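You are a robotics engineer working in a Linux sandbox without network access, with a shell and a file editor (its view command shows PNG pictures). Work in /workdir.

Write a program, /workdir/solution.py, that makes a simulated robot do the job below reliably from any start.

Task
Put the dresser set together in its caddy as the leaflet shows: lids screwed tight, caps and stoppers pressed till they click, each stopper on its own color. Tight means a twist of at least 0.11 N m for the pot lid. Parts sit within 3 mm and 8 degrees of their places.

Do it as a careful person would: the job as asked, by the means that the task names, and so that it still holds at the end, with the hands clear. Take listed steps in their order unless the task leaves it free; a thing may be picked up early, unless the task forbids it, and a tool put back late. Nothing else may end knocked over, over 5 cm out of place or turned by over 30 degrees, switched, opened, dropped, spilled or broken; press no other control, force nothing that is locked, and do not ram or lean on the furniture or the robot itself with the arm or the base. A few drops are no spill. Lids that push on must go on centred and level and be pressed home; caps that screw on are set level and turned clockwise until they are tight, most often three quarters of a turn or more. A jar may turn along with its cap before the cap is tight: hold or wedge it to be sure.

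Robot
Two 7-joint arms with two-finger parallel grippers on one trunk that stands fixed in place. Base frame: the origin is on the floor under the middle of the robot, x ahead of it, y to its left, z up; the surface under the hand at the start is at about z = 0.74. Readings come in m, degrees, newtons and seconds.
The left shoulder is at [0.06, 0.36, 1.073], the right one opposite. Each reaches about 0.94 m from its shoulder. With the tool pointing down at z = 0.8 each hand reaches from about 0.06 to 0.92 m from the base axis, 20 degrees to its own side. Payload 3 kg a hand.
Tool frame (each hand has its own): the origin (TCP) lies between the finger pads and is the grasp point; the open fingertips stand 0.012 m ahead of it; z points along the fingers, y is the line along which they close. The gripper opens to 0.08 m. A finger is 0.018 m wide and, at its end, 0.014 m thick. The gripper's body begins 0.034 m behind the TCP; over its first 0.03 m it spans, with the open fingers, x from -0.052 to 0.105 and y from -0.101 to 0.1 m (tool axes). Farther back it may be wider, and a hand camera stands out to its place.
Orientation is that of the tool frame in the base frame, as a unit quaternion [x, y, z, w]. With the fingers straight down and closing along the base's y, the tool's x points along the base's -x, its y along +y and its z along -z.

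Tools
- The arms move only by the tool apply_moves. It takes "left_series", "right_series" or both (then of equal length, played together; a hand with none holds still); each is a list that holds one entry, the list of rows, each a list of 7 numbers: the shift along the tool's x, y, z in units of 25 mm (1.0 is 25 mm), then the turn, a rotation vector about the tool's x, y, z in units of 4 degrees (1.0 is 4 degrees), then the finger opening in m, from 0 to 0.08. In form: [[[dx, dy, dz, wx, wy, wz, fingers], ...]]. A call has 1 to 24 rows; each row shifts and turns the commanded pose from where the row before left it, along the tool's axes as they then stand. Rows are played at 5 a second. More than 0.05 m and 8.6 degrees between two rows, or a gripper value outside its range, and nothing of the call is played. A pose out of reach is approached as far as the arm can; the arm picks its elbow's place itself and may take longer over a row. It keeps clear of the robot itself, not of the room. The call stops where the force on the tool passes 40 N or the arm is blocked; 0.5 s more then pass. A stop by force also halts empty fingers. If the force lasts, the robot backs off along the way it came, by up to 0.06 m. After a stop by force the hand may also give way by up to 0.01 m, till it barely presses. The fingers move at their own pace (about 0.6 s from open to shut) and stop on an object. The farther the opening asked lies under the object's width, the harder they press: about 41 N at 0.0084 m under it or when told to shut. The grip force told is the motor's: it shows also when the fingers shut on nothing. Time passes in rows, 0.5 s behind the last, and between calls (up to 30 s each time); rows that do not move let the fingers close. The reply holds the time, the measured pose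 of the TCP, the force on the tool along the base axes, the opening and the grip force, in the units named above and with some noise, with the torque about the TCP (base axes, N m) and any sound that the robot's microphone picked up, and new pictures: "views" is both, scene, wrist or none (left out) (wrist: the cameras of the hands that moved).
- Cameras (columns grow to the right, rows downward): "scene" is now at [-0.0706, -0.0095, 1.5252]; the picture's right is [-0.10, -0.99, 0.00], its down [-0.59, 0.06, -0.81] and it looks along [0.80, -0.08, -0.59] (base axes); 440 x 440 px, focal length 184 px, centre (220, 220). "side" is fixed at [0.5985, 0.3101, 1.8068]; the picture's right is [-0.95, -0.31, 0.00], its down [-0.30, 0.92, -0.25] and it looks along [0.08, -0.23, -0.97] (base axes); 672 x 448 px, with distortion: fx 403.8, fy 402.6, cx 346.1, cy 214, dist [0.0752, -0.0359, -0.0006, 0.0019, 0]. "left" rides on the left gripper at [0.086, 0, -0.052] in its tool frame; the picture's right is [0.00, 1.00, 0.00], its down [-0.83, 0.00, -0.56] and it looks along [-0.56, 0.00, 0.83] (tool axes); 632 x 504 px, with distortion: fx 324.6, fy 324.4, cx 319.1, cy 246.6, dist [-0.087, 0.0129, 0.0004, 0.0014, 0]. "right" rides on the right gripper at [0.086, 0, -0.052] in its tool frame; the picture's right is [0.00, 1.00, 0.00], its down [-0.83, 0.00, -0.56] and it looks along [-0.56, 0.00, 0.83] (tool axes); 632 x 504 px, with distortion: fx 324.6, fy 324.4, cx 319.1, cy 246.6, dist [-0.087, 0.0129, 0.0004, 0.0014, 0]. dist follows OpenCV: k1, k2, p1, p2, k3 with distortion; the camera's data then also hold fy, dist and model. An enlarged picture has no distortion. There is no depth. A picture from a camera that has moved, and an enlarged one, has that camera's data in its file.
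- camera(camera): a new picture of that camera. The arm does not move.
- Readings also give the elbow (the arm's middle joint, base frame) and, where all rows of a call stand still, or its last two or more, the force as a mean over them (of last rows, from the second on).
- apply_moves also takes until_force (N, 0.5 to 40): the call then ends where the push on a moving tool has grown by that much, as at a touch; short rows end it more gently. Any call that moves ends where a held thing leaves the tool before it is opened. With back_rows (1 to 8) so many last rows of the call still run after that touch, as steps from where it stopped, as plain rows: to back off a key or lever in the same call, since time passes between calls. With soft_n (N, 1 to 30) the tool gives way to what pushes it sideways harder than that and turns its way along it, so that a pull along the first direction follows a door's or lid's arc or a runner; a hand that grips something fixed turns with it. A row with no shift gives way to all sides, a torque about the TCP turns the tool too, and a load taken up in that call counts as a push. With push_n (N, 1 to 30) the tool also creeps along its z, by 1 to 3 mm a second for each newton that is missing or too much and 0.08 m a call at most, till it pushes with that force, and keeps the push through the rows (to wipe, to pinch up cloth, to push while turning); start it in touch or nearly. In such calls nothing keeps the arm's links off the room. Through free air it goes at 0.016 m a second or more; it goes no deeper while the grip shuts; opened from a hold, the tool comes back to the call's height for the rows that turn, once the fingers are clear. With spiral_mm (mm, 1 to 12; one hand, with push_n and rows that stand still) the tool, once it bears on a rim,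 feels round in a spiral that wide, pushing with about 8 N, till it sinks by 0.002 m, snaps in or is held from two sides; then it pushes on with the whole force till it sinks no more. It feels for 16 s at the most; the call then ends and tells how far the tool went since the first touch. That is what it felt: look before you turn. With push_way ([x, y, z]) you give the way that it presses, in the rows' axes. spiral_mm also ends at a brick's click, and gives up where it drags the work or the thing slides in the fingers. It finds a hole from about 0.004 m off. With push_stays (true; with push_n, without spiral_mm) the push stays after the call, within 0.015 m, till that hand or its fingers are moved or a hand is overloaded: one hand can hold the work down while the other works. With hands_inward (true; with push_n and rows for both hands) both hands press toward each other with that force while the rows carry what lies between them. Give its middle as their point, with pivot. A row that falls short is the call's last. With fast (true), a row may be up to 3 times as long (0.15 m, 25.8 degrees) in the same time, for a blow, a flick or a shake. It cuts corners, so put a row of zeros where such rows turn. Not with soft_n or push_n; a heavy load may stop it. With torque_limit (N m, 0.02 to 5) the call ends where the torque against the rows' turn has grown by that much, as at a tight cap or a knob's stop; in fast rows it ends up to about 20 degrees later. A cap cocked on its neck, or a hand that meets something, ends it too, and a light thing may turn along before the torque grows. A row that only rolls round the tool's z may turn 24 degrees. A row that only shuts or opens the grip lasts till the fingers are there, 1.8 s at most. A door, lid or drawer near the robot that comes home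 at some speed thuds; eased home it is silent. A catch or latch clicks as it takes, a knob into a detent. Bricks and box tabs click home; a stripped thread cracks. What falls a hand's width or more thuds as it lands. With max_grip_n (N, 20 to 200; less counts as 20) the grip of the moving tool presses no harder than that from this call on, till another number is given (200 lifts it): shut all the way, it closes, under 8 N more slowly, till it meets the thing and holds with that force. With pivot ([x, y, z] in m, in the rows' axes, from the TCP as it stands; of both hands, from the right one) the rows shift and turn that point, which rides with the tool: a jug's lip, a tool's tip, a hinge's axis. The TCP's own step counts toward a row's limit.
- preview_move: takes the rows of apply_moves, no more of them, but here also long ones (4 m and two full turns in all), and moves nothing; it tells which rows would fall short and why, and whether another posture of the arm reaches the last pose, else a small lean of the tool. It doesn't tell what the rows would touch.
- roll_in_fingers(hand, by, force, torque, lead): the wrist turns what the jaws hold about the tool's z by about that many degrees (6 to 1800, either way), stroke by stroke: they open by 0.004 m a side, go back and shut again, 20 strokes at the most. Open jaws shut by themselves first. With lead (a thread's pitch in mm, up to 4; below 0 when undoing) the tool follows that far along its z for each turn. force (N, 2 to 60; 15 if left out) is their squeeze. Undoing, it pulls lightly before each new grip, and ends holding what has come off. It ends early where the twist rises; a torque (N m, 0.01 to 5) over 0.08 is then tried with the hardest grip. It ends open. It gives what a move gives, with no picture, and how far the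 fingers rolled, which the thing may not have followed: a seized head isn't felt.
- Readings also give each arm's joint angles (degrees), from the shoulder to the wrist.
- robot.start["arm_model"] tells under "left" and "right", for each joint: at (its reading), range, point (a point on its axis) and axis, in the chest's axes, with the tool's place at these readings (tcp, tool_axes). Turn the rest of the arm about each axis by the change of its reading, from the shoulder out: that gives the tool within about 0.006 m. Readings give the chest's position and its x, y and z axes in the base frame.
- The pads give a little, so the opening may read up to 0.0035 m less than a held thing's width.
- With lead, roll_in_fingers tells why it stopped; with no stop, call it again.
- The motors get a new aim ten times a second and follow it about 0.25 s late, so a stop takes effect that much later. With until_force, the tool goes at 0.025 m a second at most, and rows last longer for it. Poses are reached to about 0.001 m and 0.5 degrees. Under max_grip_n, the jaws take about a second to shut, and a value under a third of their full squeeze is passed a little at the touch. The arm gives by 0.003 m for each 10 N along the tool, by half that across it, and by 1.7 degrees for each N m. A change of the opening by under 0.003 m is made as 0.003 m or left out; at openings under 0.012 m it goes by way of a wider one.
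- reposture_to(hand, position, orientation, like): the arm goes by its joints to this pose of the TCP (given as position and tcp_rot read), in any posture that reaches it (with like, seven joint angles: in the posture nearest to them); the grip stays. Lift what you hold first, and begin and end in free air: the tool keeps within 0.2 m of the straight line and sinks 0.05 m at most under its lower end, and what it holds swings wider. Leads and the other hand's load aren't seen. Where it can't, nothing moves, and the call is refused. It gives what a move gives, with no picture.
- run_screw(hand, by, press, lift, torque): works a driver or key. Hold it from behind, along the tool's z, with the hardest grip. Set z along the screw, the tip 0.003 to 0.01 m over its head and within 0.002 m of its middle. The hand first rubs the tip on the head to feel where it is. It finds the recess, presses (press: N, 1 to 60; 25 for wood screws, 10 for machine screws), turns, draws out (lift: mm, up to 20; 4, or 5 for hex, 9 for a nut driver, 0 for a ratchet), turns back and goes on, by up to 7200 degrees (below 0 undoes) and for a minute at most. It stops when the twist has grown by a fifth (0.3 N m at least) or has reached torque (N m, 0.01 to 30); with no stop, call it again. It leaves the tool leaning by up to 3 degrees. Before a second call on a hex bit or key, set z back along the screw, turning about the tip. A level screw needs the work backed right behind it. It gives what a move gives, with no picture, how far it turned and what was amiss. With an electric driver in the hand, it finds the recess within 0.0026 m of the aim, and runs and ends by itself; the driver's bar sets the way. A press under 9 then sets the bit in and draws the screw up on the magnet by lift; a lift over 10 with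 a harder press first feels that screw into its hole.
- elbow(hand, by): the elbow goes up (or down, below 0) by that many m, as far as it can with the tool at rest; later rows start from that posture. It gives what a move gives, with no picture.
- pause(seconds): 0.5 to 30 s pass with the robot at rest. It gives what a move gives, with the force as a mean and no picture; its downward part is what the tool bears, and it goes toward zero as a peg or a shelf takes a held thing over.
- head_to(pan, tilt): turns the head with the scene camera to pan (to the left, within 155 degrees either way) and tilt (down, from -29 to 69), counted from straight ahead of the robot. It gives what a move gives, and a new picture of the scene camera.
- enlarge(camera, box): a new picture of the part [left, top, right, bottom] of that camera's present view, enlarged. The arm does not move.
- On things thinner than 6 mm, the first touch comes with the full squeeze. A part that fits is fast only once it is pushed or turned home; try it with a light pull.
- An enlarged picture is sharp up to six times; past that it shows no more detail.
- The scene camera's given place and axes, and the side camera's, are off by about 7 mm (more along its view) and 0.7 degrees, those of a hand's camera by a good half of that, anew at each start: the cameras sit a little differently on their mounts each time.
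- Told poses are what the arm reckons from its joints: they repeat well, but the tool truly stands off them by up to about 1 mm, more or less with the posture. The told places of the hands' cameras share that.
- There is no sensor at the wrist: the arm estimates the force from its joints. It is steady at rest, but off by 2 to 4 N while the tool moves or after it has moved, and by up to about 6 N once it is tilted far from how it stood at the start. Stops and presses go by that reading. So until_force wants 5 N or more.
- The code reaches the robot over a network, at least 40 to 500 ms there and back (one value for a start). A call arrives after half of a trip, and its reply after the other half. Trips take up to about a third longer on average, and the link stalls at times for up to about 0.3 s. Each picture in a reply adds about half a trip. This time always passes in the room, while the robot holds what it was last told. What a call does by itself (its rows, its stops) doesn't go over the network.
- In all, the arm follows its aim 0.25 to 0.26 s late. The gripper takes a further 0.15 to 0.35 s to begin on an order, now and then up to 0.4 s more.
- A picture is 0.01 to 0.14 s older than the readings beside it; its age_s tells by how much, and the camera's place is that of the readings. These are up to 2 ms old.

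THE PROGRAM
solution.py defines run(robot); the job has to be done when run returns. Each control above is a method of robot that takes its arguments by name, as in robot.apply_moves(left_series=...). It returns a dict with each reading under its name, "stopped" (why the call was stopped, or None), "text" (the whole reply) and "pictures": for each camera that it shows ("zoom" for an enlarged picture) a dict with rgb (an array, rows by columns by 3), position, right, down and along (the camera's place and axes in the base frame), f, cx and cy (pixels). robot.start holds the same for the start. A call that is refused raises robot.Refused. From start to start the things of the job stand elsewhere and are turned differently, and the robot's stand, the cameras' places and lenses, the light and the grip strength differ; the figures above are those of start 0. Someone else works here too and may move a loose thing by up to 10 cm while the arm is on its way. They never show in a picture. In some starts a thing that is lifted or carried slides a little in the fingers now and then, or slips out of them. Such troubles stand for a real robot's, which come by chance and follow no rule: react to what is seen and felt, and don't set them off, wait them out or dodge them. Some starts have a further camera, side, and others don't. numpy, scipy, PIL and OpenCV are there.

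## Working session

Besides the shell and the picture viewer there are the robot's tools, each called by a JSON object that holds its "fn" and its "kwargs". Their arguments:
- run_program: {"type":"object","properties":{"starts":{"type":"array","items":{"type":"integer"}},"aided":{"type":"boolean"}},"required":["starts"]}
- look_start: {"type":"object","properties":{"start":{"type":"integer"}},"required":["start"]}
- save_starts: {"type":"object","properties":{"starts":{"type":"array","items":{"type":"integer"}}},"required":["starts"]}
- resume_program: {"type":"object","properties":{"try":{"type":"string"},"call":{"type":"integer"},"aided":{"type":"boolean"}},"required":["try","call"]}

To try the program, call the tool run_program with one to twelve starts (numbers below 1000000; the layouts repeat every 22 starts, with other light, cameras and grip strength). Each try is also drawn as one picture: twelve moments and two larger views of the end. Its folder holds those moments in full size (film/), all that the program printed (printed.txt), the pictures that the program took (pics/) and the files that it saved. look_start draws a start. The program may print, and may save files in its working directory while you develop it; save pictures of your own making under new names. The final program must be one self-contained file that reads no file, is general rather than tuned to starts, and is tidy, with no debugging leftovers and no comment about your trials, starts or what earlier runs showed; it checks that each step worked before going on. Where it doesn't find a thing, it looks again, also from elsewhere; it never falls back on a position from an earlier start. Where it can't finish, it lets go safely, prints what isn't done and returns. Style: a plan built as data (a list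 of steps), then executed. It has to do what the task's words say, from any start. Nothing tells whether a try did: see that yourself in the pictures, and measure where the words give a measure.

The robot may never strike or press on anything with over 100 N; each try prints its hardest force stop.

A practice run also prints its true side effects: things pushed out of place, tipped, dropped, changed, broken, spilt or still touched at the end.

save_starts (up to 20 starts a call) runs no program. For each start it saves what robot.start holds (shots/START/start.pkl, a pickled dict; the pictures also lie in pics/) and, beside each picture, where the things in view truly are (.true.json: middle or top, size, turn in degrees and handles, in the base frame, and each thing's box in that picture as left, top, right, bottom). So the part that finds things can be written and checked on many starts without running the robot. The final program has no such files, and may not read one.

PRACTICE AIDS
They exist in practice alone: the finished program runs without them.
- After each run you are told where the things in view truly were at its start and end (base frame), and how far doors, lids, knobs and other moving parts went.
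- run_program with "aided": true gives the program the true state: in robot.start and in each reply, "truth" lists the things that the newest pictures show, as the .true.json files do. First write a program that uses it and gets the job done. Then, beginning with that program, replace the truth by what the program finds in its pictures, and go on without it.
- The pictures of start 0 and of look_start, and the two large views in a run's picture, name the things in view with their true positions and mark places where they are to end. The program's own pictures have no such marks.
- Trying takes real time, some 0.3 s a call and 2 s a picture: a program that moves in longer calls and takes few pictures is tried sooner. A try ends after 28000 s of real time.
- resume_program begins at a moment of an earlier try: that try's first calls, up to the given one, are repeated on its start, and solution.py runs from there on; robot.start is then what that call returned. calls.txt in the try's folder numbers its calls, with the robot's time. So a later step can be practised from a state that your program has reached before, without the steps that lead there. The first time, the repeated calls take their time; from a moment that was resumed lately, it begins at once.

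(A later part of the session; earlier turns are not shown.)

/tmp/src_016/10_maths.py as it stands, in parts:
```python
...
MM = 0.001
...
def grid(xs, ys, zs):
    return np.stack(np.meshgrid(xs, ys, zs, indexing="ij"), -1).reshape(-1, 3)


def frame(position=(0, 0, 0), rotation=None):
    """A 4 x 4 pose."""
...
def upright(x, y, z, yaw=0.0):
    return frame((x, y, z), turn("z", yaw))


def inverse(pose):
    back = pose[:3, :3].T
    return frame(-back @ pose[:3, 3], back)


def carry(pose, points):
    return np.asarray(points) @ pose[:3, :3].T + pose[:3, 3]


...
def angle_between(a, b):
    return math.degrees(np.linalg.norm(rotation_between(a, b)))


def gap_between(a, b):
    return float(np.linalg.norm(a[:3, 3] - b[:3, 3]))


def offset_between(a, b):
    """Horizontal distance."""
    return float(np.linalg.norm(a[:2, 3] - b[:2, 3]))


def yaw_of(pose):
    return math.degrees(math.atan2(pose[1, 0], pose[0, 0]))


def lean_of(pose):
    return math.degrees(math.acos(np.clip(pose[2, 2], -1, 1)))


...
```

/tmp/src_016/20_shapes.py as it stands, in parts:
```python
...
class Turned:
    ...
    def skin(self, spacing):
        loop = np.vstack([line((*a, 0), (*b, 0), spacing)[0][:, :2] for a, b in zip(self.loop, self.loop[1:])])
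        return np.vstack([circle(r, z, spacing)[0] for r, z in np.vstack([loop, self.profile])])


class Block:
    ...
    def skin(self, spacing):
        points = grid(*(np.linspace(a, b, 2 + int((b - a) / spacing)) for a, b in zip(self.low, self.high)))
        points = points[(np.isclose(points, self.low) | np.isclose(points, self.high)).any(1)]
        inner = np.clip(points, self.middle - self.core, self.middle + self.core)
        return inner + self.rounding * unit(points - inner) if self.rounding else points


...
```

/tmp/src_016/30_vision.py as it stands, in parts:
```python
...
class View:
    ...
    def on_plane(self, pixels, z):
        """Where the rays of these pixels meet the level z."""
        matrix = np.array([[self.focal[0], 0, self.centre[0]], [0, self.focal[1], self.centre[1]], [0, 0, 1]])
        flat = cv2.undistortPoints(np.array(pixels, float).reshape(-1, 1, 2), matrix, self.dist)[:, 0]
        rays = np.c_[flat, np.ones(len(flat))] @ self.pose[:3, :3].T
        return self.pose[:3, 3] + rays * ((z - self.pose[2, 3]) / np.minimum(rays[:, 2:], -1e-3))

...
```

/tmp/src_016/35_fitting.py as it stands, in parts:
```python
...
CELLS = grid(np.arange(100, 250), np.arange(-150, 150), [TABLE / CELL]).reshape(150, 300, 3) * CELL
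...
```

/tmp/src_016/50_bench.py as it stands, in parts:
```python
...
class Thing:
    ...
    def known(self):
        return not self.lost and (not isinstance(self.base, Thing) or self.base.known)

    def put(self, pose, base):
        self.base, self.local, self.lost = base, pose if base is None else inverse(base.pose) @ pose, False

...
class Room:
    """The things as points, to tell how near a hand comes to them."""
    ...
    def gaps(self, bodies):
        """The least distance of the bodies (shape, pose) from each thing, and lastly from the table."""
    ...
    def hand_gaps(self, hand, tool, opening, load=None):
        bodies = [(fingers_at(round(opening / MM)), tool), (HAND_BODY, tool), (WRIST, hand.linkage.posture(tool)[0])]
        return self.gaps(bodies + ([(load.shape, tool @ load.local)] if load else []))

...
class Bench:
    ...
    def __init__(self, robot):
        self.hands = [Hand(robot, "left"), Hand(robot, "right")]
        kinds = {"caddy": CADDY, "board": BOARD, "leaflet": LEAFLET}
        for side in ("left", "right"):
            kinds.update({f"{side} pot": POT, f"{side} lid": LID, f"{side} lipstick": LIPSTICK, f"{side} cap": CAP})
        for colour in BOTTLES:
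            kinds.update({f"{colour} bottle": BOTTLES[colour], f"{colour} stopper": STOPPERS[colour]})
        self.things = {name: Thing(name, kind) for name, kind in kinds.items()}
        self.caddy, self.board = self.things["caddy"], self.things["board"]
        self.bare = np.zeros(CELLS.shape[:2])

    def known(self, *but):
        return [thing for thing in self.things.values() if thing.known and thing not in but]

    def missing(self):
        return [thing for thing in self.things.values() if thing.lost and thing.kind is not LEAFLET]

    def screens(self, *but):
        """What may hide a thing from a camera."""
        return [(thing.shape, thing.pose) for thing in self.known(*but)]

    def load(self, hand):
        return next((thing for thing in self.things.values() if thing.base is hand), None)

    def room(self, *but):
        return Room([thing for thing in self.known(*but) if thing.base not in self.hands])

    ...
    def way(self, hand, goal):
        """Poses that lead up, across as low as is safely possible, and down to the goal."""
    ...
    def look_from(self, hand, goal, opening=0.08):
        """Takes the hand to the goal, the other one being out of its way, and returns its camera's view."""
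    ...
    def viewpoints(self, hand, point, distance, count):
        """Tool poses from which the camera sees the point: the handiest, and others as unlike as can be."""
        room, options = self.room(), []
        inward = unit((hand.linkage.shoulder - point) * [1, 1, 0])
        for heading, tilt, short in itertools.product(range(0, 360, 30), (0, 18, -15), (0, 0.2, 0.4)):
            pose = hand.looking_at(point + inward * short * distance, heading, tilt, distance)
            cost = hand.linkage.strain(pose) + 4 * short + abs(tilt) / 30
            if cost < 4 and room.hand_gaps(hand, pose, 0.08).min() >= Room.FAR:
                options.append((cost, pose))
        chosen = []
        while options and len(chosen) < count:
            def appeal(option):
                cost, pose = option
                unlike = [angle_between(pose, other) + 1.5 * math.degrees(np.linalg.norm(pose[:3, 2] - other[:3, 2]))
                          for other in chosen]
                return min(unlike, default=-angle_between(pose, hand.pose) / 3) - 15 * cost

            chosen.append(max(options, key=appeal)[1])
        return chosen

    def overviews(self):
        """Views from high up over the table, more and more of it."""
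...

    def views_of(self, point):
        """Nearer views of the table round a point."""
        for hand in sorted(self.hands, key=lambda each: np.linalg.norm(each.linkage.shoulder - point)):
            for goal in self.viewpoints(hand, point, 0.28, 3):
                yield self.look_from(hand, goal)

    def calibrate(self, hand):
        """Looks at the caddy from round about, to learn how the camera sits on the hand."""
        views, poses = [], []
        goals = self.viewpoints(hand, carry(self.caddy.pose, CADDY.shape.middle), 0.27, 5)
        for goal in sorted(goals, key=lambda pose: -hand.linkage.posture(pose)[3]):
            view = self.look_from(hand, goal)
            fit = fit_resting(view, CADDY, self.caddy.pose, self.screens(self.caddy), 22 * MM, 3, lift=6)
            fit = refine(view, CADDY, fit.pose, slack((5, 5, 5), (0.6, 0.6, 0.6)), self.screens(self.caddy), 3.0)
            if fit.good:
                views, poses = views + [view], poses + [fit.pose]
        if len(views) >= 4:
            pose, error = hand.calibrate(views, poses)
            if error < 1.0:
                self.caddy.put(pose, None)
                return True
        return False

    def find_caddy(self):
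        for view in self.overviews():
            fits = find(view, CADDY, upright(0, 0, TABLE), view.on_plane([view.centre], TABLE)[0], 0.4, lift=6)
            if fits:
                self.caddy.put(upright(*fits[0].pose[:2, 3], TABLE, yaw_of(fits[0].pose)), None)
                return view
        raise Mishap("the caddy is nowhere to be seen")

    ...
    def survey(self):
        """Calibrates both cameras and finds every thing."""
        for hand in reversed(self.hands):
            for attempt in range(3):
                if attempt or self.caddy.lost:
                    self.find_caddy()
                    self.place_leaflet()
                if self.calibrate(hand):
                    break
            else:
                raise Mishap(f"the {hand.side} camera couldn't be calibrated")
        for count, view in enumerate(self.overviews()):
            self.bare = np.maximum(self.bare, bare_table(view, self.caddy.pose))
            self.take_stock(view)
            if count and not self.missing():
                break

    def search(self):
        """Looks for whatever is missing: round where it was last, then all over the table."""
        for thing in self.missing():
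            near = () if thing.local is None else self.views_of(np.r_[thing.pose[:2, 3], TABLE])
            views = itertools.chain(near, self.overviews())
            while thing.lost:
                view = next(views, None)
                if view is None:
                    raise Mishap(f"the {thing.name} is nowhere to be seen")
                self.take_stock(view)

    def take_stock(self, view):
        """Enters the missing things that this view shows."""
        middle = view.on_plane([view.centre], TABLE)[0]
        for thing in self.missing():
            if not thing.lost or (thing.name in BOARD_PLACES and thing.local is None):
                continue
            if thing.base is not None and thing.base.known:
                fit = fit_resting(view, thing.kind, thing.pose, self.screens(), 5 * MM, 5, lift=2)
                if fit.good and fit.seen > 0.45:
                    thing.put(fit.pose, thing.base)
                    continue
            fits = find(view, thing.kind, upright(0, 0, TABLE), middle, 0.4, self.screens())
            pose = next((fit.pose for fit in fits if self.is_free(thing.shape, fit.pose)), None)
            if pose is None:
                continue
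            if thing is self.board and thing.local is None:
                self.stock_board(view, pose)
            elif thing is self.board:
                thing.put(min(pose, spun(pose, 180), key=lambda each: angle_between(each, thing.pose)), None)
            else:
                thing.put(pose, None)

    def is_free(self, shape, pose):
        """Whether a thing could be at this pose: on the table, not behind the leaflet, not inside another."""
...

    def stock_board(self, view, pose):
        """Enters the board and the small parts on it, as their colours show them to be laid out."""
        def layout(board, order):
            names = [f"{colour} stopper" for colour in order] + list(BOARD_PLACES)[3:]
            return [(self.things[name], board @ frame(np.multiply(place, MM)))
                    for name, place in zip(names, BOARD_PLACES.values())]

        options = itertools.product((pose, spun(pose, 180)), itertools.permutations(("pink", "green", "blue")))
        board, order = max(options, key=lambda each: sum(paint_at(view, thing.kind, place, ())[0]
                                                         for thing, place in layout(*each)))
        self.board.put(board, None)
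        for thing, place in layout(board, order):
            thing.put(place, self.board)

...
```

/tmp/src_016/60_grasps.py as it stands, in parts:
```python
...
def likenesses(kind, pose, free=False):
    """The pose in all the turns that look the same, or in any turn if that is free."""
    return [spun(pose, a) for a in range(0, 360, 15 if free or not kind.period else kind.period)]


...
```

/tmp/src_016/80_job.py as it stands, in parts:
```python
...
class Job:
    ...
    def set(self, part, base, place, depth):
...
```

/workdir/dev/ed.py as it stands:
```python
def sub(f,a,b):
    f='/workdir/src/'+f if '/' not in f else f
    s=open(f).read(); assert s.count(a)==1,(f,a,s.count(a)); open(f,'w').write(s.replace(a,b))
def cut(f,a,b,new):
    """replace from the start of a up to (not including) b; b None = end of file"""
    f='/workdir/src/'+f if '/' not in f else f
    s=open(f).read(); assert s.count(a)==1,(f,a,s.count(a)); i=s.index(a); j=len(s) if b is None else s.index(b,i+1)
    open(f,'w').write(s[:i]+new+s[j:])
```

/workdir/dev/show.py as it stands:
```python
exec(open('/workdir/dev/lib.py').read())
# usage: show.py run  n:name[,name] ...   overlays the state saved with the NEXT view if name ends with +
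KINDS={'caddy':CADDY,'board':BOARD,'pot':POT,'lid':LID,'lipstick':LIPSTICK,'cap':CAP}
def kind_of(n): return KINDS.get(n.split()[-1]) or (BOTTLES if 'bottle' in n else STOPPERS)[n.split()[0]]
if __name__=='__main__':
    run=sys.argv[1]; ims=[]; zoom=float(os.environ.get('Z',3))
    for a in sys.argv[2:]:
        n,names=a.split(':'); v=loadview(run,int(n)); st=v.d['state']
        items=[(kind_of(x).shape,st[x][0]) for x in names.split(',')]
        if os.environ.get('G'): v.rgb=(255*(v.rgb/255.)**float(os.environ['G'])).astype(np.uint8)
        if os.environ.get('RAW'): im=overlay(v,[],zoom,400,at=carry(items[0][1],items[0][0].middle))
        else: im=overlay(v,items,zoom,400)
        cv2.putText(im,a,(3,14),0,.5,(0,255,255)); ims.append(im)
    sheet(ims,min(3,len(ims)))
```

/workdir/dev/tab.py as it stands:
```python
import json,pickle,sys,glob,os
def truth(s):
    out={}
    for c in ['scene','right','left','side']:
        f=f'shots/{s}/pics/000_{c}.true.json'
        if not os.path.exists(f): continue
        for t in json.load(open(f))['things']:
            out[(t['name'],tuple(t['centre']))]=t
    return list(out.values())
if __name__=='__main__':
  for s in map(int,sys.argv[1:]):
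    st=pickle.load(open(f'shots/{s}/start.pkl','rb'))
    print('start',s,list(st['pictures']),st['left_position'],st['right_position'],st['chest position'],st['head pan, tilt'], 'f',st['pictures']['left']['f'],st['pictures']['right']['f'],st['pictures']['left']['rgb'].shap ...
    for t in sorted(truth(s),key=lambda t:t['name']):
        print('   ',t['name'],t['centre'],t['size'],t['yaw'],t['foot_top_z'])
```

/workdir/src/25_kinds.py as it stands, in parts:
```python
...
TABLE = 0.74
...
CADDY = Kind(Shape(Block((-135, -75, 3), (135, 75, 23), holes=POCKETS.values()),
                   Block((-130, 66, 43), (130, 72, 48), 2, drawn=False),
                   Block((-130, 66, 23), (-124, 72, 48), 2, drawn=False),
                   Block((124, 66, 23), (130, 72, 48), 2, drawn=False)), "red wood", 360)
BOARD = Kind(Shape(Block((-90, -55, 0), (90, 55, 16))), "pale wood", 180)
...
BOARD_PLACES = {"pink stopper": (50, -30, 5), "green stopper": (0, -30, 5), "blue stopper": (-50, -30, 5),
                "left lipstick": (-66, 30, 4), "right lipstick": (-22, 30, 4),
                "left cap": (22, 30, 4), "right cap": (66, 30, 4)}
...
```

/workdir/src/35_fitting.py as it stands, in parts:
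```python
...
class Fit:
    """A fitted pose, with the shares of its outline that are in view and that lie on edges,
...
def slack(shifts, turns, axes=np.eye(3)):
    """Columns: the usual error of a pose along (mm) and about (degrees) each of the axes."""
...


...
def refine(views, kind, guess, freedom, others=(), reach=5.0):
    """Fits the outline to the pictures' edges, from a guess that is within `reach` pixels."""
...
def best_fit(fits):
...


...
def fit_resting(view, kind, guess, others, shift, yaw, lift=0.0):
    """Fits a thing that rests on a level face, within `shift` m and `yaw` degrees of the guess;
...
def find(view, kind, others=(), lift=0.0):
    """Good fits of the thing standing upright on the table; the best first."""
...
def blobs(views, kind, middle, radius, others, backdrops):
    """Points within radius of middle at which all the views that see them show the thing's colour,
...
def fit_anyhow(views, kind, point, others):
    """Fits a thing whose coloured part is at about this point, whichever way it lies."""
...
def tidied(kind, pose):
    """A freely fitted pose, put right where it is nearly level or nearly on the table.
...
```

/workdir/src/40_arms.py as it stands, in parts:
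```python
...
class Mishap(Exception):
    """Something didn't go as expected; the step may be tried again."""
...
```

```bash
cd /workdir && cat dev/t_any.py dev/lib.py dev/t_plan.py; ls runs | tail -30; ls dev
```

```text
exec(open('/workdir/dev/show.py').read().split("if __name__")[0])
ims=[]
for a in sys.argv[1:]:
    run,ns,name=a.split(':'); V=[loadview(run,int(n)) for n in ns.split(',')]; st=V[-1].d['state']; kind=kind_of(name)
    S={j:(kind_of(j).shape,s[0]) for j,s in st.items() if j not in('leaflet',name) and not s[2]}
    t0=time.time(); mid=V[0].on_plane([V[0].centre-(0,39)],TABLE)[0]
    B=blobs(V,kind,mid,.25,list(S.values()),[x for j,x in S.items() if j not in('caddy','board')]); print(a,f'{time.time()-t0:.1f}s',np.array(B).ravel()*1e3)
    for k,p in enumerate(B[:int(os.environ.get('N',2))]):
        t0=time.time(); near=[x for x in S.values() if x[0].distance(carry(inverse(x[1]),p))<.1]; f=fit_anyhow(V,kind,p,near); print('  ',fdesc(f),desc(tidied(kind,f.pose)),f'{time.time()-t0:.1f}s')
        if k==0 or os.environ.get('ALL'): ims+=[overlay(v,[(kind.shape,f.pose)],float(os.environ.get('Z',2.5)),250,near) for v in V[:3]]
sheet(ims,6 if len(ims)>3 else 3)
import pickle, glob, sys, time, os, json
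for f in sorted(glob.glob('/workdir/src/*.py')): exec(compile(open(f).read(),f,'exec'))
np.set_printoptions(suppress=True,precision=2,linewidth=200)
def loadview(run,n):
    d=pickle.load(open(f'/workdir/runs/{run}/v{n:03d}.pkl','rb')); pic=dict(d['pic'],rgb=cv2.imread(f'/workdir/runs/{run}/v{n:03d}.png')[:,:,::-1].copy())
    v=View(pic,d['tool'],d['mount'],fingers_at(round(d['opening']/MM)),d['grey']); v.d=d; return v
def desc(p): return f"({p[0,3]*1e3:.1f},{p[1,3]*1e3:.1f},{p[2,3]*1e3:.1f}|{yaw_of(p):.1f},{lean_of(p):.1f})"
def fdesc(f): return f"{desc(f.pose)} seen {f.seen:.2f} edges {f.edges:.2f} paint {f.paint:.2f}"
def overlay(v,items,zoom=4,size=300,others=(),at=None):
    c=v.pixels(carry(items[0][1],items[0][0].middle) if at is None else at); o=c-size/2/zoom
    M=np.array([[zoom,0,-o[0]*zoom],[0,zoom,-o[1]*zoom]]); im=cv2.warpAffine(v.rgb[:,:,::-1],M,(size,size),flags=cv2.INTER_CUBIC)
    for sh,P in items:
        ol=Outline(v,sh,P,others)
        if not len(ol): continue
        off,w=ol.matches(1.8)
        for p,a,b in zip(ol.pixels,off,w):
            q=(p-o)*zoom; cv2.circle(im,(int(round(q[0])),int(round(q[1]))),1,(0,255,0) if abs(a)<1 and b>.1 else (0,0,255),-1)
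    return im
def sheet(ims,cols,out='/workdir/view/a.png'):
    ims=ims+[ims[0]*0]*(-len(ims)%cols); cv2.imwrite(out,np.vstack([np.hstack(ims[i:i+cols]) for i in range(0,len(ims),cols)]))
exec(open('/workdir/dev/lib.py').read())
sys.path.insert(0,'dev')
from tab import truth
def tname(t):
    k={'cream pot':'pot','dresser caddy':'caddy','lipstick cap':'cap','open lipstick':'lipstick','pot lid':'lid','stopper board':'board','bottle stopper':'stopper'}.get(t['name'])
    return k or {0.038:'pink bottle',0.042:'blue bottle',0.05:'green bottle'}.get(t['size'][0])
class R: pass
def make(s):
    r=R(); r.start=pickle.load(open(f'shots/{s}/start.pkl','rb')); b=Bench(r)
    T=truth(s)+(truth(s+22) if s<18 else [])
    P={}
    for t in T: P.setdefault(tname(t),{})[tuple(np.round(t['centre'][:2],2))]=upright(*t['centre'][:2],TABLE,t['yaw'])
    for k,v in P.items():
        L=sorted(v.values(),key=lambda p:-p[1,3])
        if k in b.things: b.things[k].put(L[0],None)
        if k in('pot','lid'):
            b.things['left '+k].put(L[0],None); b.things['right '+k].put(L[-1],None)
    if b.board.local is None:
        L=sorted(P['stopper'].values(),key=lambda p:-p[1,3]); b.board.put(L[0]@frame((.05,.03,0)),None)
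    for n,p in BOARD_PLACES.items(): b.things[n].put(b.board.pose@frame(np.multiply(p,MM)),b.board)
    for h in b.hands:
        v=h.view()
        if abs(h.pose[1,3])<.45: b.bare=np.maximum(b.bare,bare_table(v,b.caddy.pose))
    lf=find_leaflet([h.view() for h in b.hands if abs(h.pose[1,3])<.45],b.caddy.pose)
    if lf is not None: b.things['leaflet'].put(lf,None)
    return b
SEQ=[(f'{s} pot','caddy',(*POCKETS[f'{s} pot'][:2],11)) for s in('left','right')]+[(f'{s} lid',f'{s} pot',(0,0,31)) for s in('left','right')]+[(f'{c} bottle','caddy',(*POCKETS[c][:2],11)) for c in('green','blue','pink')]+[(f'{c} stopper',f'{c} bottle',(0,0,60)) for c in('green','blue','pink')]+[(f'{s} lipstick','caddy',(*POCKETS[f'{s} lipstick'][:2],11)) for s in('left','right')]+[(f'{s} cap',f'{s} lipstick',(0,0,28)) for s in('left','right')]
if __name__=='__main__':
  ims=[]
  for s in map(int,sys.argv[1:]):
    b=make(s); t0=time.time(); out=[]
    im=cv2.cvtColor(np.clip(b.bare*5000,0,200).astype(np.uint8),cv2.COLOR_GRAY2BGR)
    for t in b.known():
        q=carry(t.pose,t.shape.skin); q=q[q[:,2]<.82]; ij=np.round((q[:,:2]-CELLS[0,0,:2])/CELL).astype(int); ij=ij[((ij>=0)&(ij<(150,300))).all(1)]; im[ij[:,0],ij[:,1]]=(0,140,255)
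    for n,base,pl in SEQ:
        t=b.things[n]; txt=''
        if t.local is None: out.append(n+' unknown'); continue
        tg=b.things[base].pose@frame(np.multiply(pl,MM))
        for leg in range(4):
            try: r,last=plan_route(b,t,tg)
            except Mishap as e: txt+=' FAIL'; break
            tl=180-lean_of(r.grasp.tool); sp=min(r.hand.linkage.posture(p@r.grasp.tool)[1] for p in(t.pose,r.goal))
            gp=min(b.room(t).hand_gaps(r.hand,p@r.grasp.tool,r.grasp.width+SPARE_OPENING).min() for p in(t.pose,r.goal))
            txt+=f" {r.hand.side[0].upper()}{tl:.0f}{'n' if r.grasp.tool[2,3]>.06 else ''}={r.cost:.0f}"+(f"s{sp*1e3:.0f}" if sp<.015 else '')+(f"g{gp*1e3:.0f}" if gp<.003 else '')
            t.put(r.goal,None); r.hand.roll=r.hand.linkage.posture(r.goal@r.grasp.tool)[3]
            if last: break
            ij=np.round((r.goal[:2,3]-CELLS[0,0,:2])/CELL).astype(int); cv2.circle(im,(int(ij[1]),int(ij[0])),3,(0,0,255),-1)
        t.put(r.goal if 'FAIL' not in txt else tg,b.things[base]); out.append(n[0]+n.split()[1][:3]+txt)
    print(s,f'{time.time()-t0:.0f}s','|'.join(out)); im=im[::-1,::-1].copy(); cv2.putText(im,str(s),(3,14),0,.5,(0,255,0)); ims.append(im)
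  sheet(ims,4,f'view/plan{sys.argv[1]}.png')
008_start6
009_start6
010_start6
011_start6
012_start0
012_start1
012_start2
012_start3
012_start4
012_start5
013_start1
013_start10
013_start2
013_start7
013_start8
013_start9
014_start0
015_start4
016_start11
016_start12
016_start13
016_start14
016_start15
016_start16
016_start17
016_start18
016_start19
016_start20
016_start21
017_start15
ba.py
ba2.py
ba3.py
base0.py
build.py
col.py
ed.py
fits.py
geo0.py
hooks.py
lib.py
m.py
mont.py
mount_left.pkl
mount_right.pkl
mounts0.pkl
show.py
sum.py
t_any.py
t_cal.py
t_col.py
t_det.py
t_held.py
t_model.py
t_plan.py
t_pres.py
tab.py
x1.py
x3.py
x4.py
x_survey.py
```

```bash
cd /workdir && python -c "
import json
d=json.load(open('shots/3/pics/000_scene.true.json')) if __import__('os').path.exists('shots/3/pics/000_scene.true.json') else None
print(json.dumps(d)[:1500])
"; ls shots/3 shots/3/pics; grep -n "MISHAP" runs/016_start12/log.txt | head; grep -n -B6 "MISHAP" runs/016_start12/log.txt | head -40
```

```text
{"time_s": 0.0, "things": [{"name": "dresser caddy", "centre": [0.807, -0.029, 0.764], "size": [0.27, 0.15, 0.048], "yaw": -85.0, "tilt": 0, "foot_top_z": [0.74, 0.788], "box": [180, 175, 227, 202]}, {"name": "scent bottle", "centre": [0.836, 0.256, 0.775], "size": [0.038, 0.038, 0.071], "yaw": -58.0, "tilt": 0, "foot_top_z": [0.74, 0.811], "box": [151, 182, 161, 193]}, {"name": "scent bottle", "centre": [0.763, 0.419, 0.775], "size": [0.042, 0.042, 0.071], "yaw": -93.0, "tilt": 0, "foot_top_z": [0.74, 0.811], "box": [121, 192, 132, 205]}, {"name": "scent bottle", "centre": [0.744, 0.226, 0.775], "size": [0.05, 0.028, 0.071], "yaw": -97.0, "tilt": 0, "foot_top_z": [0.74, 0.811], "box": [154, 191, 166, 203]}, {"name": "cream pot", "centre": [0.631, 0.159, 0.76], "size": [0.044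, 0.044, 0.04], "yaw": -94.0, "tilt": 0, "foot_top_z": [0.74, 0.78], "box": [167, 207, 176, 217]}, {"name": "open lipstick", "centre": [0.726, -0.258, 0.773], "size": [0.019, 0.019, 0.059], "yaw": -97.0, "tilt": 0, "foot_top_z": [0.744, 0.803]}, {"name": "cream pot", "centre": [0.668, 0.299, 0.76], "size": [0.044, 0.044, 0.04], "yaw": -99.0, "tilt": 0, "foot_top_z": [0.74, 0.78], "box": [141, 205, 152, 215]}, {"name": "open lipstick", "centre": [0.72, -0.301, 0.773], "size": [0.019, 0.019, 0.059], "yaw": -97.0, "tilt": 0, "foot_top_z": [0.744, 0.803]}, {"name": "bottle stopper", "centre": [0.651, -0.365, 0.765], "size": [0.022, 0.022, 0.04], "yaw": -97.0, "tilt": 0, "foot_top_z": [0.745, 0.785]}, {"name":
shots/3:
pics
start.pkl

shots/3/pics:
000_left.json
000_left.png
000_left.true.json
000_right.json
000_right.png
000_right.true.json
000_scene.json
000_scene.png
000_scene.true.json
000_side.json
000_side.png
000_side.true.json
329:  MISHAP [161] v63 the caddy isn't where it was
349:  MISHAP [170] v66 the caddy isn't where it was
379:  MISHAP [183] v71 the caddy isn't where it was
399:  MISHAP [192] v74 the caddy isn't where it was
424:  MISHAP [203] v78 the caddy isn't where it was
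445:  MISHAP [213] v81 the caddy isn't where it was
323-      follow caddy d=[-0.71  0.2  -0.53] -> (783.0,-38.5,739.5|-79.8,0.0) seen 0.33 edges 0.83 paint 0.01
324-    [160] t=503.2 left (800.2,52.0,813.0|10.0,166.5) F[-2.3  0.7 -3.6] T[ 1.1 -2.2  2.8]e-1 g38.1/18.3 j7 -145.3 []
325-    [161] t=504.1 left (800.2,52.0,812.9|10.0,166.4) F[-2.3  0.7 -3.7] T[ 0.8 -2.1  2.8]e-1 g38.1/18.7 j7 -145.3 []
326-    view 63 left call 161 t=504.1 tool (800.2,52.0,812.9|10.0,166.3)
327-      held d=[ 0.08  0.19 -0.04] rot=[-0.07 -0.11 -0.1 ] -> (800.5,51.8,767.4|-80.1,0.1) seen 0.79 edges 0.96 paint 0.12 
328-      follow caddy d=[0. 0. 0.] -> (783.0,-38.5,739.5|-79.8,0.0) seen 0.29 edges 0.52 paint 0.17
329:  MISHAP [161] v63 the caddy isn't where it was
--
343-      follow caddy d=[-0.08 -0.35 -0.28] -> (782.8,-38.3,739.7|-79.9,0.0) seen 0.28 edges 0.85 paint 0.01
344-    [169] t=529.7 left (800.4,51.4,812.7|10.3,166.3) F[-2.5  2.7 -1.9] T[-2.9 -2.6  1.8]e-1 g38.1/17.8 j7 -144.7 []
345-    [170] t=530.5 left (800.2,51.3,813.2|10.3,166.3) F[-2.5  2.5 -2.2] T[-3.  -3.   1.3]e-1 g38.1/18.6 j7 -144.7 []
346-    view 66 left call 170 t=530.5 tool (800.2,51.3,813.2|10.4,166.2)
347-      held d=[ 0.14  0.19 -0.06] rot=[-0.07 -0.08 -0.08] -> (800.7,51.2,767.7|-79.8,0.1) seen 0.79 edges 0.97 paint 0.12 
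348-      follow caddy d=[0. 0. 0.] -> (782.8,-38.3,739.7|-79.9,0.0) seen 0.29 edges 0.51 paint 0.19
349:  MISHAP [170] v66 the caddy isn't where it was
--
373-      follow caddy d=[-1.99 -0.54 -0.99] -> (782.9,-38.3,739.7|-79.8,0.0) seen 0.24 edges 0.90 paint 0.08
374-    [182] t=560.3 left (799.2,51.6,813.5|10.2,166.3) F[-2.5  1.8 -3. ] T[-0.6 -1.6  3.3]e-1 g38.1/18.7 j7 -145.5 []
375-    [183] t=561.1 left (799.2,51.4,813.4|10.2,166.3) F[-2.2  1.9 -3.5] T[-1.1 -1.4  2.6]e-1 g38.1/17.8 j7 -145.5 []
376-    view 71 left call 183 t=561.1 tool (799.2,51.4,813.4|10.2,166.2)
377-      held d=[ 0.14  0.2  -0.02] rot=[-0.08 -0.03 -0.11] -> (799.7,51.1,767.9|-80.0,0.3) seen 0.79 edges 0.97 paint 0.14 
378-      follow caddy d=[0. 0. 0.] -> (782.9,-38.3,739.7|-79.8,0.0) seen 0.29 edges 0.51 paint 0.19
379:  MISHAP [183] v71 the caddy isn't where it was
--
393-      follow caddy d=[-0.27 -0.62 -0.48] -> (782.9,-38.3,739.5|-79.9,0.0) seen 0.27 edges 0.87 paint 0.01
394-    [191] t=586.6 left (799.8,51.6,813.2|9.8,166.3) F[-1.2  2.6 -2.2] T[-2.9 -0.4 -0.1]e-1 g38.1/17.8 j7 -146.3 []
395-    [192] t=587.4 left (799.9,51.6,813.5|9.8,166.3) F[-1.4  2.8 -2.3] T[-3.1 -0.6 -0.3]e-1 g38.1/18.1 j7 -146.3 []
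396-    view 74 left call 192 t=587.4 tool (799.9,51.6,813.5|9.8,166.2)
397-      held d=[0.13 0.18 0.  ] rot=[-0.03 -0.   -0.1 ] -> (800.4,51.5,767.9|-80.3,0.1) seen 0.79 edges 0.96 paint 0.11 
398-      follow caddy d=[0. 0. 0.] -> (782.9,-38.3,739.5|-79.9,0.0) seen 0.29 edges 0.53 paint 0.18
399:  MISHAP [192] v74 the caddy isn't where it was
--
418-      follow caddy d=[2.55 0.6  1.19] -> (785.4,-37.6,740.8|-80.8,0.0) seen 0.29 edges 0.60 paint 0.17
419-    [202] t=615.0 left (803.8,51.7,814.6|9.8,166.5) F[-1.3  1.6 -4.3] T[-3.  -1.1  1.5]e-1 g38.1/18.2 j7 -148.1 []
420-    [203] t=615.9 left (803.8,51.7,814.3|9.8,166.5) F[-1.1  1.2 -4.5] T[-2.6 -0.6  1.7]e-1 g38.1/18.7 j7 -148.1 []
421-    view 78 left call 203 t=615.9 tool (803.8,51.7,814.3|9.9,166.3)
422-      held d=[0.14 0.2  0.01] rot=[-0.07 -0.02 -0.14] -> (804.2,51.5,768.7|-80.3,0.1) seen 0.79 edges 0.98 paint 0.14 
423-      follow caddy d=[0. 0. 0.] -> (785.4,-37.6,740.8|-80.8,0.0) seen 0.28 edges 0.55 paint 0.21
424:  MISHAP [203] v78 the caddy isn't where it was
--
```

```bash
cd /workdir && cat > /tmp/e1.py <<'EOF'
exec(open('/workdir/dev/ed.py').read())
B='50_bench.py'
sub(B,"        self.bare = np.zeros(CELLS.shape[:2])\n","        self.table = None\n")
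sub(B,'''        """What may hide a thing from a camera."""
        return [(thing.shape, thing.pose) for thing in self.known(*but)]
''','''        """What may hide a thing from a camera."""
        return [(thing.shape, thing.pose) for thing in self.known(*but)]

    def backdrops(self):
        """What may be mistaken for a small thing in front of it."""
        return self.screens(self.caddy, self.board)
''')
sub(B,"if cost < 4 and room.hand_gaps(hand, pose, 0.08).min() >= Room.FAR:","if cost < 4 and room.hand_gaps(hand, pose, 0.08, self.load(hand)).min() >= Room.FAR:")
cut(B,"    def views_of(self, point):","    def calibrate(self, hand):",'''    def views_of(self, point):
        """Three nearer views of the table round a point, by the hand that is best placed for them."""
        point = np.r_[point[:2], TABLE + 0.015]
        for hand in sorted(self.hands, key=lambda each: np.linalg.norm(each.linkage.shoulder - point)):
            for distance in (0.24, 0.32):
                goals = self.viewpoints(hand, point, distance, 3)
                if goals and gap_between(goals[0], goals[1]) > 0.04:
                    return [self.look_from(hand, goal) for goal in goals]
        return []

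''')
sub(B,"fit = refine(view, CADDY, fit.pose,","fit = refine([view], CADDY, fit.pose,")
sub(B,"fits = find(view, CADDY, upright(0, 0, TABLE), view.on_plane([view.centre], TABLE)[0], 0.4, lift=6)","fits = find(view, CADDY, lift=6)")
sub(B,'''                self.caddy.put(upright(*fits[0].pose[:2, 3], TABLE, yaw_of(fits[0].pose)), None)
                return view
''','''                return self.caddy.put(upright(*fits[0].pose[:2, 3], TABLE, yaw_of(fits[0].pose)), None)
''')
cut(B,"        for count, view in enumerate(self.overviews()):","    def stock_board(self, view, pose):",'''        for count, view in enumerate(self.overviews()):
            self.take_stock(view)
            if count and not self.missing():
                break
        self.search()
        points = np.vstack([carry(thing.pose, thing.shape.skin) for thing in self.known()])
        self.table = ConvexHull(points[points[:, 2] < TABLE + 0.03, :2])

    def take_stock(self, view):
        """Enters the things not yet found that this view shows standing on the table."""
        for thing in self.missing():
            if thing.local is None and thing.name not in BOARD_PLACES:
                fits = find(view, thing.kind, self.screens())
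                pose = next((fit.pose for fit in fits if self.is_free(thing.shape, fit.pose)), None)
                if pose is not None and thing is self.board:
                    self.stock_board(view, pose)
                elif pose is not None:
                    thing.put(pose, None)

    def is_free(self, shape, pose):
        """Whether a thing could be at this pose: near the rest, not behind the leaflet, not inside another."""
        leaflet = self.things["leaflet"]
        if offset_between(pose, self.caddy.pose) > 0.75:
            return False
        if leaflet.known:
            across, behind, _ = carry(inverse(leaflet.pose), carry(pose, shape.middle))
            if behind > 0 and abs(across) < 0.25:
                return False
        return self.room(self.caddy, self.board).gaps([(shape, pose)]).min() > -3 * MM

    def search(self):
        """Finds whatever is missing."""
        for thing in self.missing():
            best, base = Fit(None), None
            for fit, under in self.sightings(thing):
                if fit.merit > best.merit:
                    best, base = fit, under
                if best.sure:
                    break
            if best.good and thing.lost:
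                thing.put(best.pose, base)
            if thing.lost:
                raise Mishap(f"the {thing.name} is nowhere to be seen")

    def sightings(self, thing):
        """Fits of a missing thing, each with what it rests on: round where it was, then anywhere on the table."""
        visited = []
        for leads in ([] if thing.local is None else [thing.pose[:3, 3]], self.leads(thing)):
            leads = list(leads)
            while leads and thing.lost and len(visited) < 8:
                middle = leads.pop(0)
                if any(np.linalg.norm(middle[:2] - other[:2]) < 0.05 for other in visited):
                    continue
                visited.append(middle)
                views = self.views_of(middle)
                if views:
                    yield from self.fits_in(views, thing, middle, leads)

    def leads(self, thing):
        """Places anywhere on the table that look like the thing from high up."""
        views = list(self.overviews())
        for view in views:
            self.take_stock(view)
            yield from (fit.pose[:3, 3] for fit in find(view, thing.kind, self.screens()))
        if not thing.kind.large:
            yield from blobs(views, thing.kind, self.caddy.pose[:3, 3], 0.6, self.screens(), self.backdrops())

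''')
EOF
python - <<'EOF'
import sys; sys.path.insert(0,'/workdir/dev')
import os; os.chdir('/workdir')
from tab import truth
import numpy as np
m=[]
for s in range(22):
    T=truth(s); c=[t for t in T if t['name']=='dresser caddy'][0]['centre']
    m.append(max(np.hypot(t['centre'][0]-c[0],t['centre'][1]-c[1]) for t in T))
print(np.round(m,2), set(t['name'] for t in T))
EOF
```

```text
[0.43 0.46 0.39 0.45 0.39 0.39 0.42 0.4  0.39 0.39 0.42 0.45 0.4  0.42
 0.42 0.4  0.4  0.43 0.39 0.47 0.45 0.42] {'bottle stopper', 'scent bottle', 'stopper board', 'lipstick cap', 'cream pot', 'pot lid', 'open lipstick', 'dresser caddy'}
```

```bash
cd /workdir && python - <<'EOF'
s=open('/tmp/e1.py').read()
i=s.index("    def is_free(self, shape, pose):")
s=s[:i]+'''    def is_free(self, shape, pose, *but):
        """Whether a thing could be at this pose: near the rest, not behind the leaflet, not inside another."""
        leaflet = self.things["leaflet"]
        if leaflet.known:
            across, behind, _ = carry(inverse(leaflet.pose), carry(pose, shape.middle))
            if behind > 0 and abs(across) < 0.25:
                return False
        return offset_between(pose, self.caddy.pose) < 0.7 and self.room(*but).gaps([(shape, pose)]).min() > -3 * MM

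    def search(self):
        """Finds whatever is missing."""
        for thing in self.missing():
            best = Fit(None)
            for fit in self.sightings(thing) if thing.lost else ():
                best = best_fit([best, fit])
                if best.merit > 0.9:
                    break
            if thing.lost and not best.good:
                raise Mishap(f"the {thing.name} is nowhere to be seen")
            if thing is self.board and thing.lost:
                thing.put(min(likenesses(BOARD, best.pose), key=lambda pose: angle_between(pose, thing.pose)), None)
            elif thing.lost:
                stayed = thing.base is not None and gap_between(best.pose, thing.pose) < 4 * MM and is_upright(best.pose)
                thing.put(best.pose, thing.base if stayed else None)

    def sightings(self, thing):
        """Fits of a missing thing: round where it was, then wherever it seems to be from high up."""
        if thing.local is not None:
            views = self.views_of(thing.pose)
            yield self.examine(views, thing, thing.pose)
            for lead in self.leads(views, thing, thing.pose, 0.25):
                near = offset_between(lead, thing.pose) < 0.11
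                yield self.examine(views if near else self.views_of(lead), thing, lead)
        for lead in self.leads(list(self.overviews()), thing, self.caddy.pose, 0.6):
            yield self.examine(self.views_of(lead), thing, lead)

    def leads(self, views, thing, middle, radius):
        """Poses round middle at which the views suggest the thing."""
        kind, poses = thing.kind, []
        for view in views:
            self.take_stock(view)
            poses += [fit.pose for fit in find(view, kind, self.screens())]
        if views and not kind.large:
            points = blobs(views, kind, middle[:3, 3], radius, self.screens(), self.backdrops())
            poses += [frame(point - kind.shape.core) for point in points]
        return [pose for k, pose in enumerate(poses) if thing.lost and offset_between(pose, middle) < radius
                and all(offset_between(pose, other) > 8 * MM for other in poses[:k])]

    def examine(self, views, thing, guess):
        """Fits a thing in several views: resting much as guessed or, if that is clearly better, in any other way."""
        kind, others = thing.kind, self.screens()
        if not views:
            return Fit(guess)
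        pose = fit_resting(views[0], kind, guess, others, 10 * MM, 6).pose
        fit = refine(views, kind, pose, slack((3, 3, 0.5), (0, 0, 4)), others)
        if fit.edges < 0.85 and not kind.large:
            free = fit_anyhow(views, kind, carry(guess, kind.shape.core), others)
            if free.merit > fit.merit + 0.08:
                fit = free
        if (fit.paint < 0.25 and not kind.large) or not self.is_free(kind.shape, fit.pose, self.caddy, self.board):
            return Fit(guess)
        fit.pose = tidied(kind, fit.pose)
        return fit

\'\'\')
'''
s=s.replace('''    def views_of(self, point):
        """Three nearer views of the table round a point, by the hand that is best placed for them."""
        point = np.r_[point[:2], TABLE + 0.015]
''','''    def views_of(self, pose):
        """Three nearer views of the table round a place, by the hand that is best placed for them."""
        point = np.r_[pose[:2, 3], TABLE + 0.015]
''')
s+='''
sub(B,"""                thing.put(fit.pose, thing.base)
                return True
        return False
""","""                thing.put(fit.pose, thing.base)
                return True
            if large and fit.edges > 0.45 and gap_between(fit.pose, guess) < 1.5 * MM:
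                return True
        return False
""")
sub(B,"others, large = self.screens(thing), thing in (self.caddy, self.board)","others, large = self.screens(thing), thing.kind.large")
sub(B,"fit = refine(view, thing.kind, thing.pose, slack((0.6","fit = refine([view], thing.kind, thing.pose, slack((0.6")
sub('20_shapes.py',"        self.size = float(np.linalg.norm(self.high - self.low))\\n","        self.size = float(np.linalg.norm(self.high - self.low))\\n        self.core = (solids[0].low + solids[0].high) / 2\\n")
sub('20_shapes.py','    """Solids that make up one thing."""','    """Solids that make up one thing; core is the middle of the first."""')
sub('20_shapes.py',"points = (body.low + body.high) / 2 + (body.high","points = self.core + (body.high")
sub('35_fitting.py',"""    body = kind.shape.solids[0]
    centre, shifts = (body.low + body.high) / 2, grid(*[np.linspace(-9, 9, 7)] * 3) * MM
""","""    shifts = grid(*[np.linspace(-9, 9, 7)] * 3) * MM
""")
sub('35_fitting.py',"[frame(point - each @ centre, each) for each in rotations]","[frame(point - each @ kind.shape.core, each) for each in rotations]")
sub('35_fitting.py',"""    body = kind.shape.solids[0].skin(kind.shape.size / 12)
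    centre = (body.min(0) + body.max(0)) / 2
""","""    body, centre = kind.shape.solids[0].skin(kind.shape.size / 12), kind.shape.core
""")
sub('10_maths.py',"def wrap(degrees","""def is_upright(pose):
    return lean_of(pose) < 5


def wrap(degrees""")
'''
open('/tmp/e1.py','w').write(s)
EOF
python /tmp/e1.py && sed -n '/def survey/,/def stock_board/p' src/50_bench.py | head -30
```

```text
    def survey(self):
        """Calibrates both cameras and finds every thing."""
        for hand in reversed(self.hands):
            for attempt in range(3):
                if attempt or self.caddy.lost:
                    self.find_caddy()
                    self.place_leaflet()
                if self.calibrate(hand):
                    break
            else:
                raise Mishap(f"the {hand.side} camera couldn't be calibrated")
        for count, view in enumerate(self.overviews()):
            self.take_stock(view)
            if count and not self.missing():
                break
        self.search()
        points = np.vstack([carry(thing.pose, thing.shape.skin) for thing in self.known()])
        self.table = ConvexHull(points[points[:, 2] < TABLE + 0.03, :2])

    def take_stock(self, view):
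        """Enters the things not yet found that this view shows standing on the table."""
        for thing in self.missing():
            if thing.local is None and thing.name not in BOARD_PLACES:
                fits = find(view, thing.kind, self.screens())
                pose = next((fit.pose for fit in fits if self.is_free(thing.shape, fit.pose)), None)
                if pose is not None and thing is self.board:
                    self.stock_board(view, pose)
                elif pose is not None:
                    thing.put(pose, None)
```

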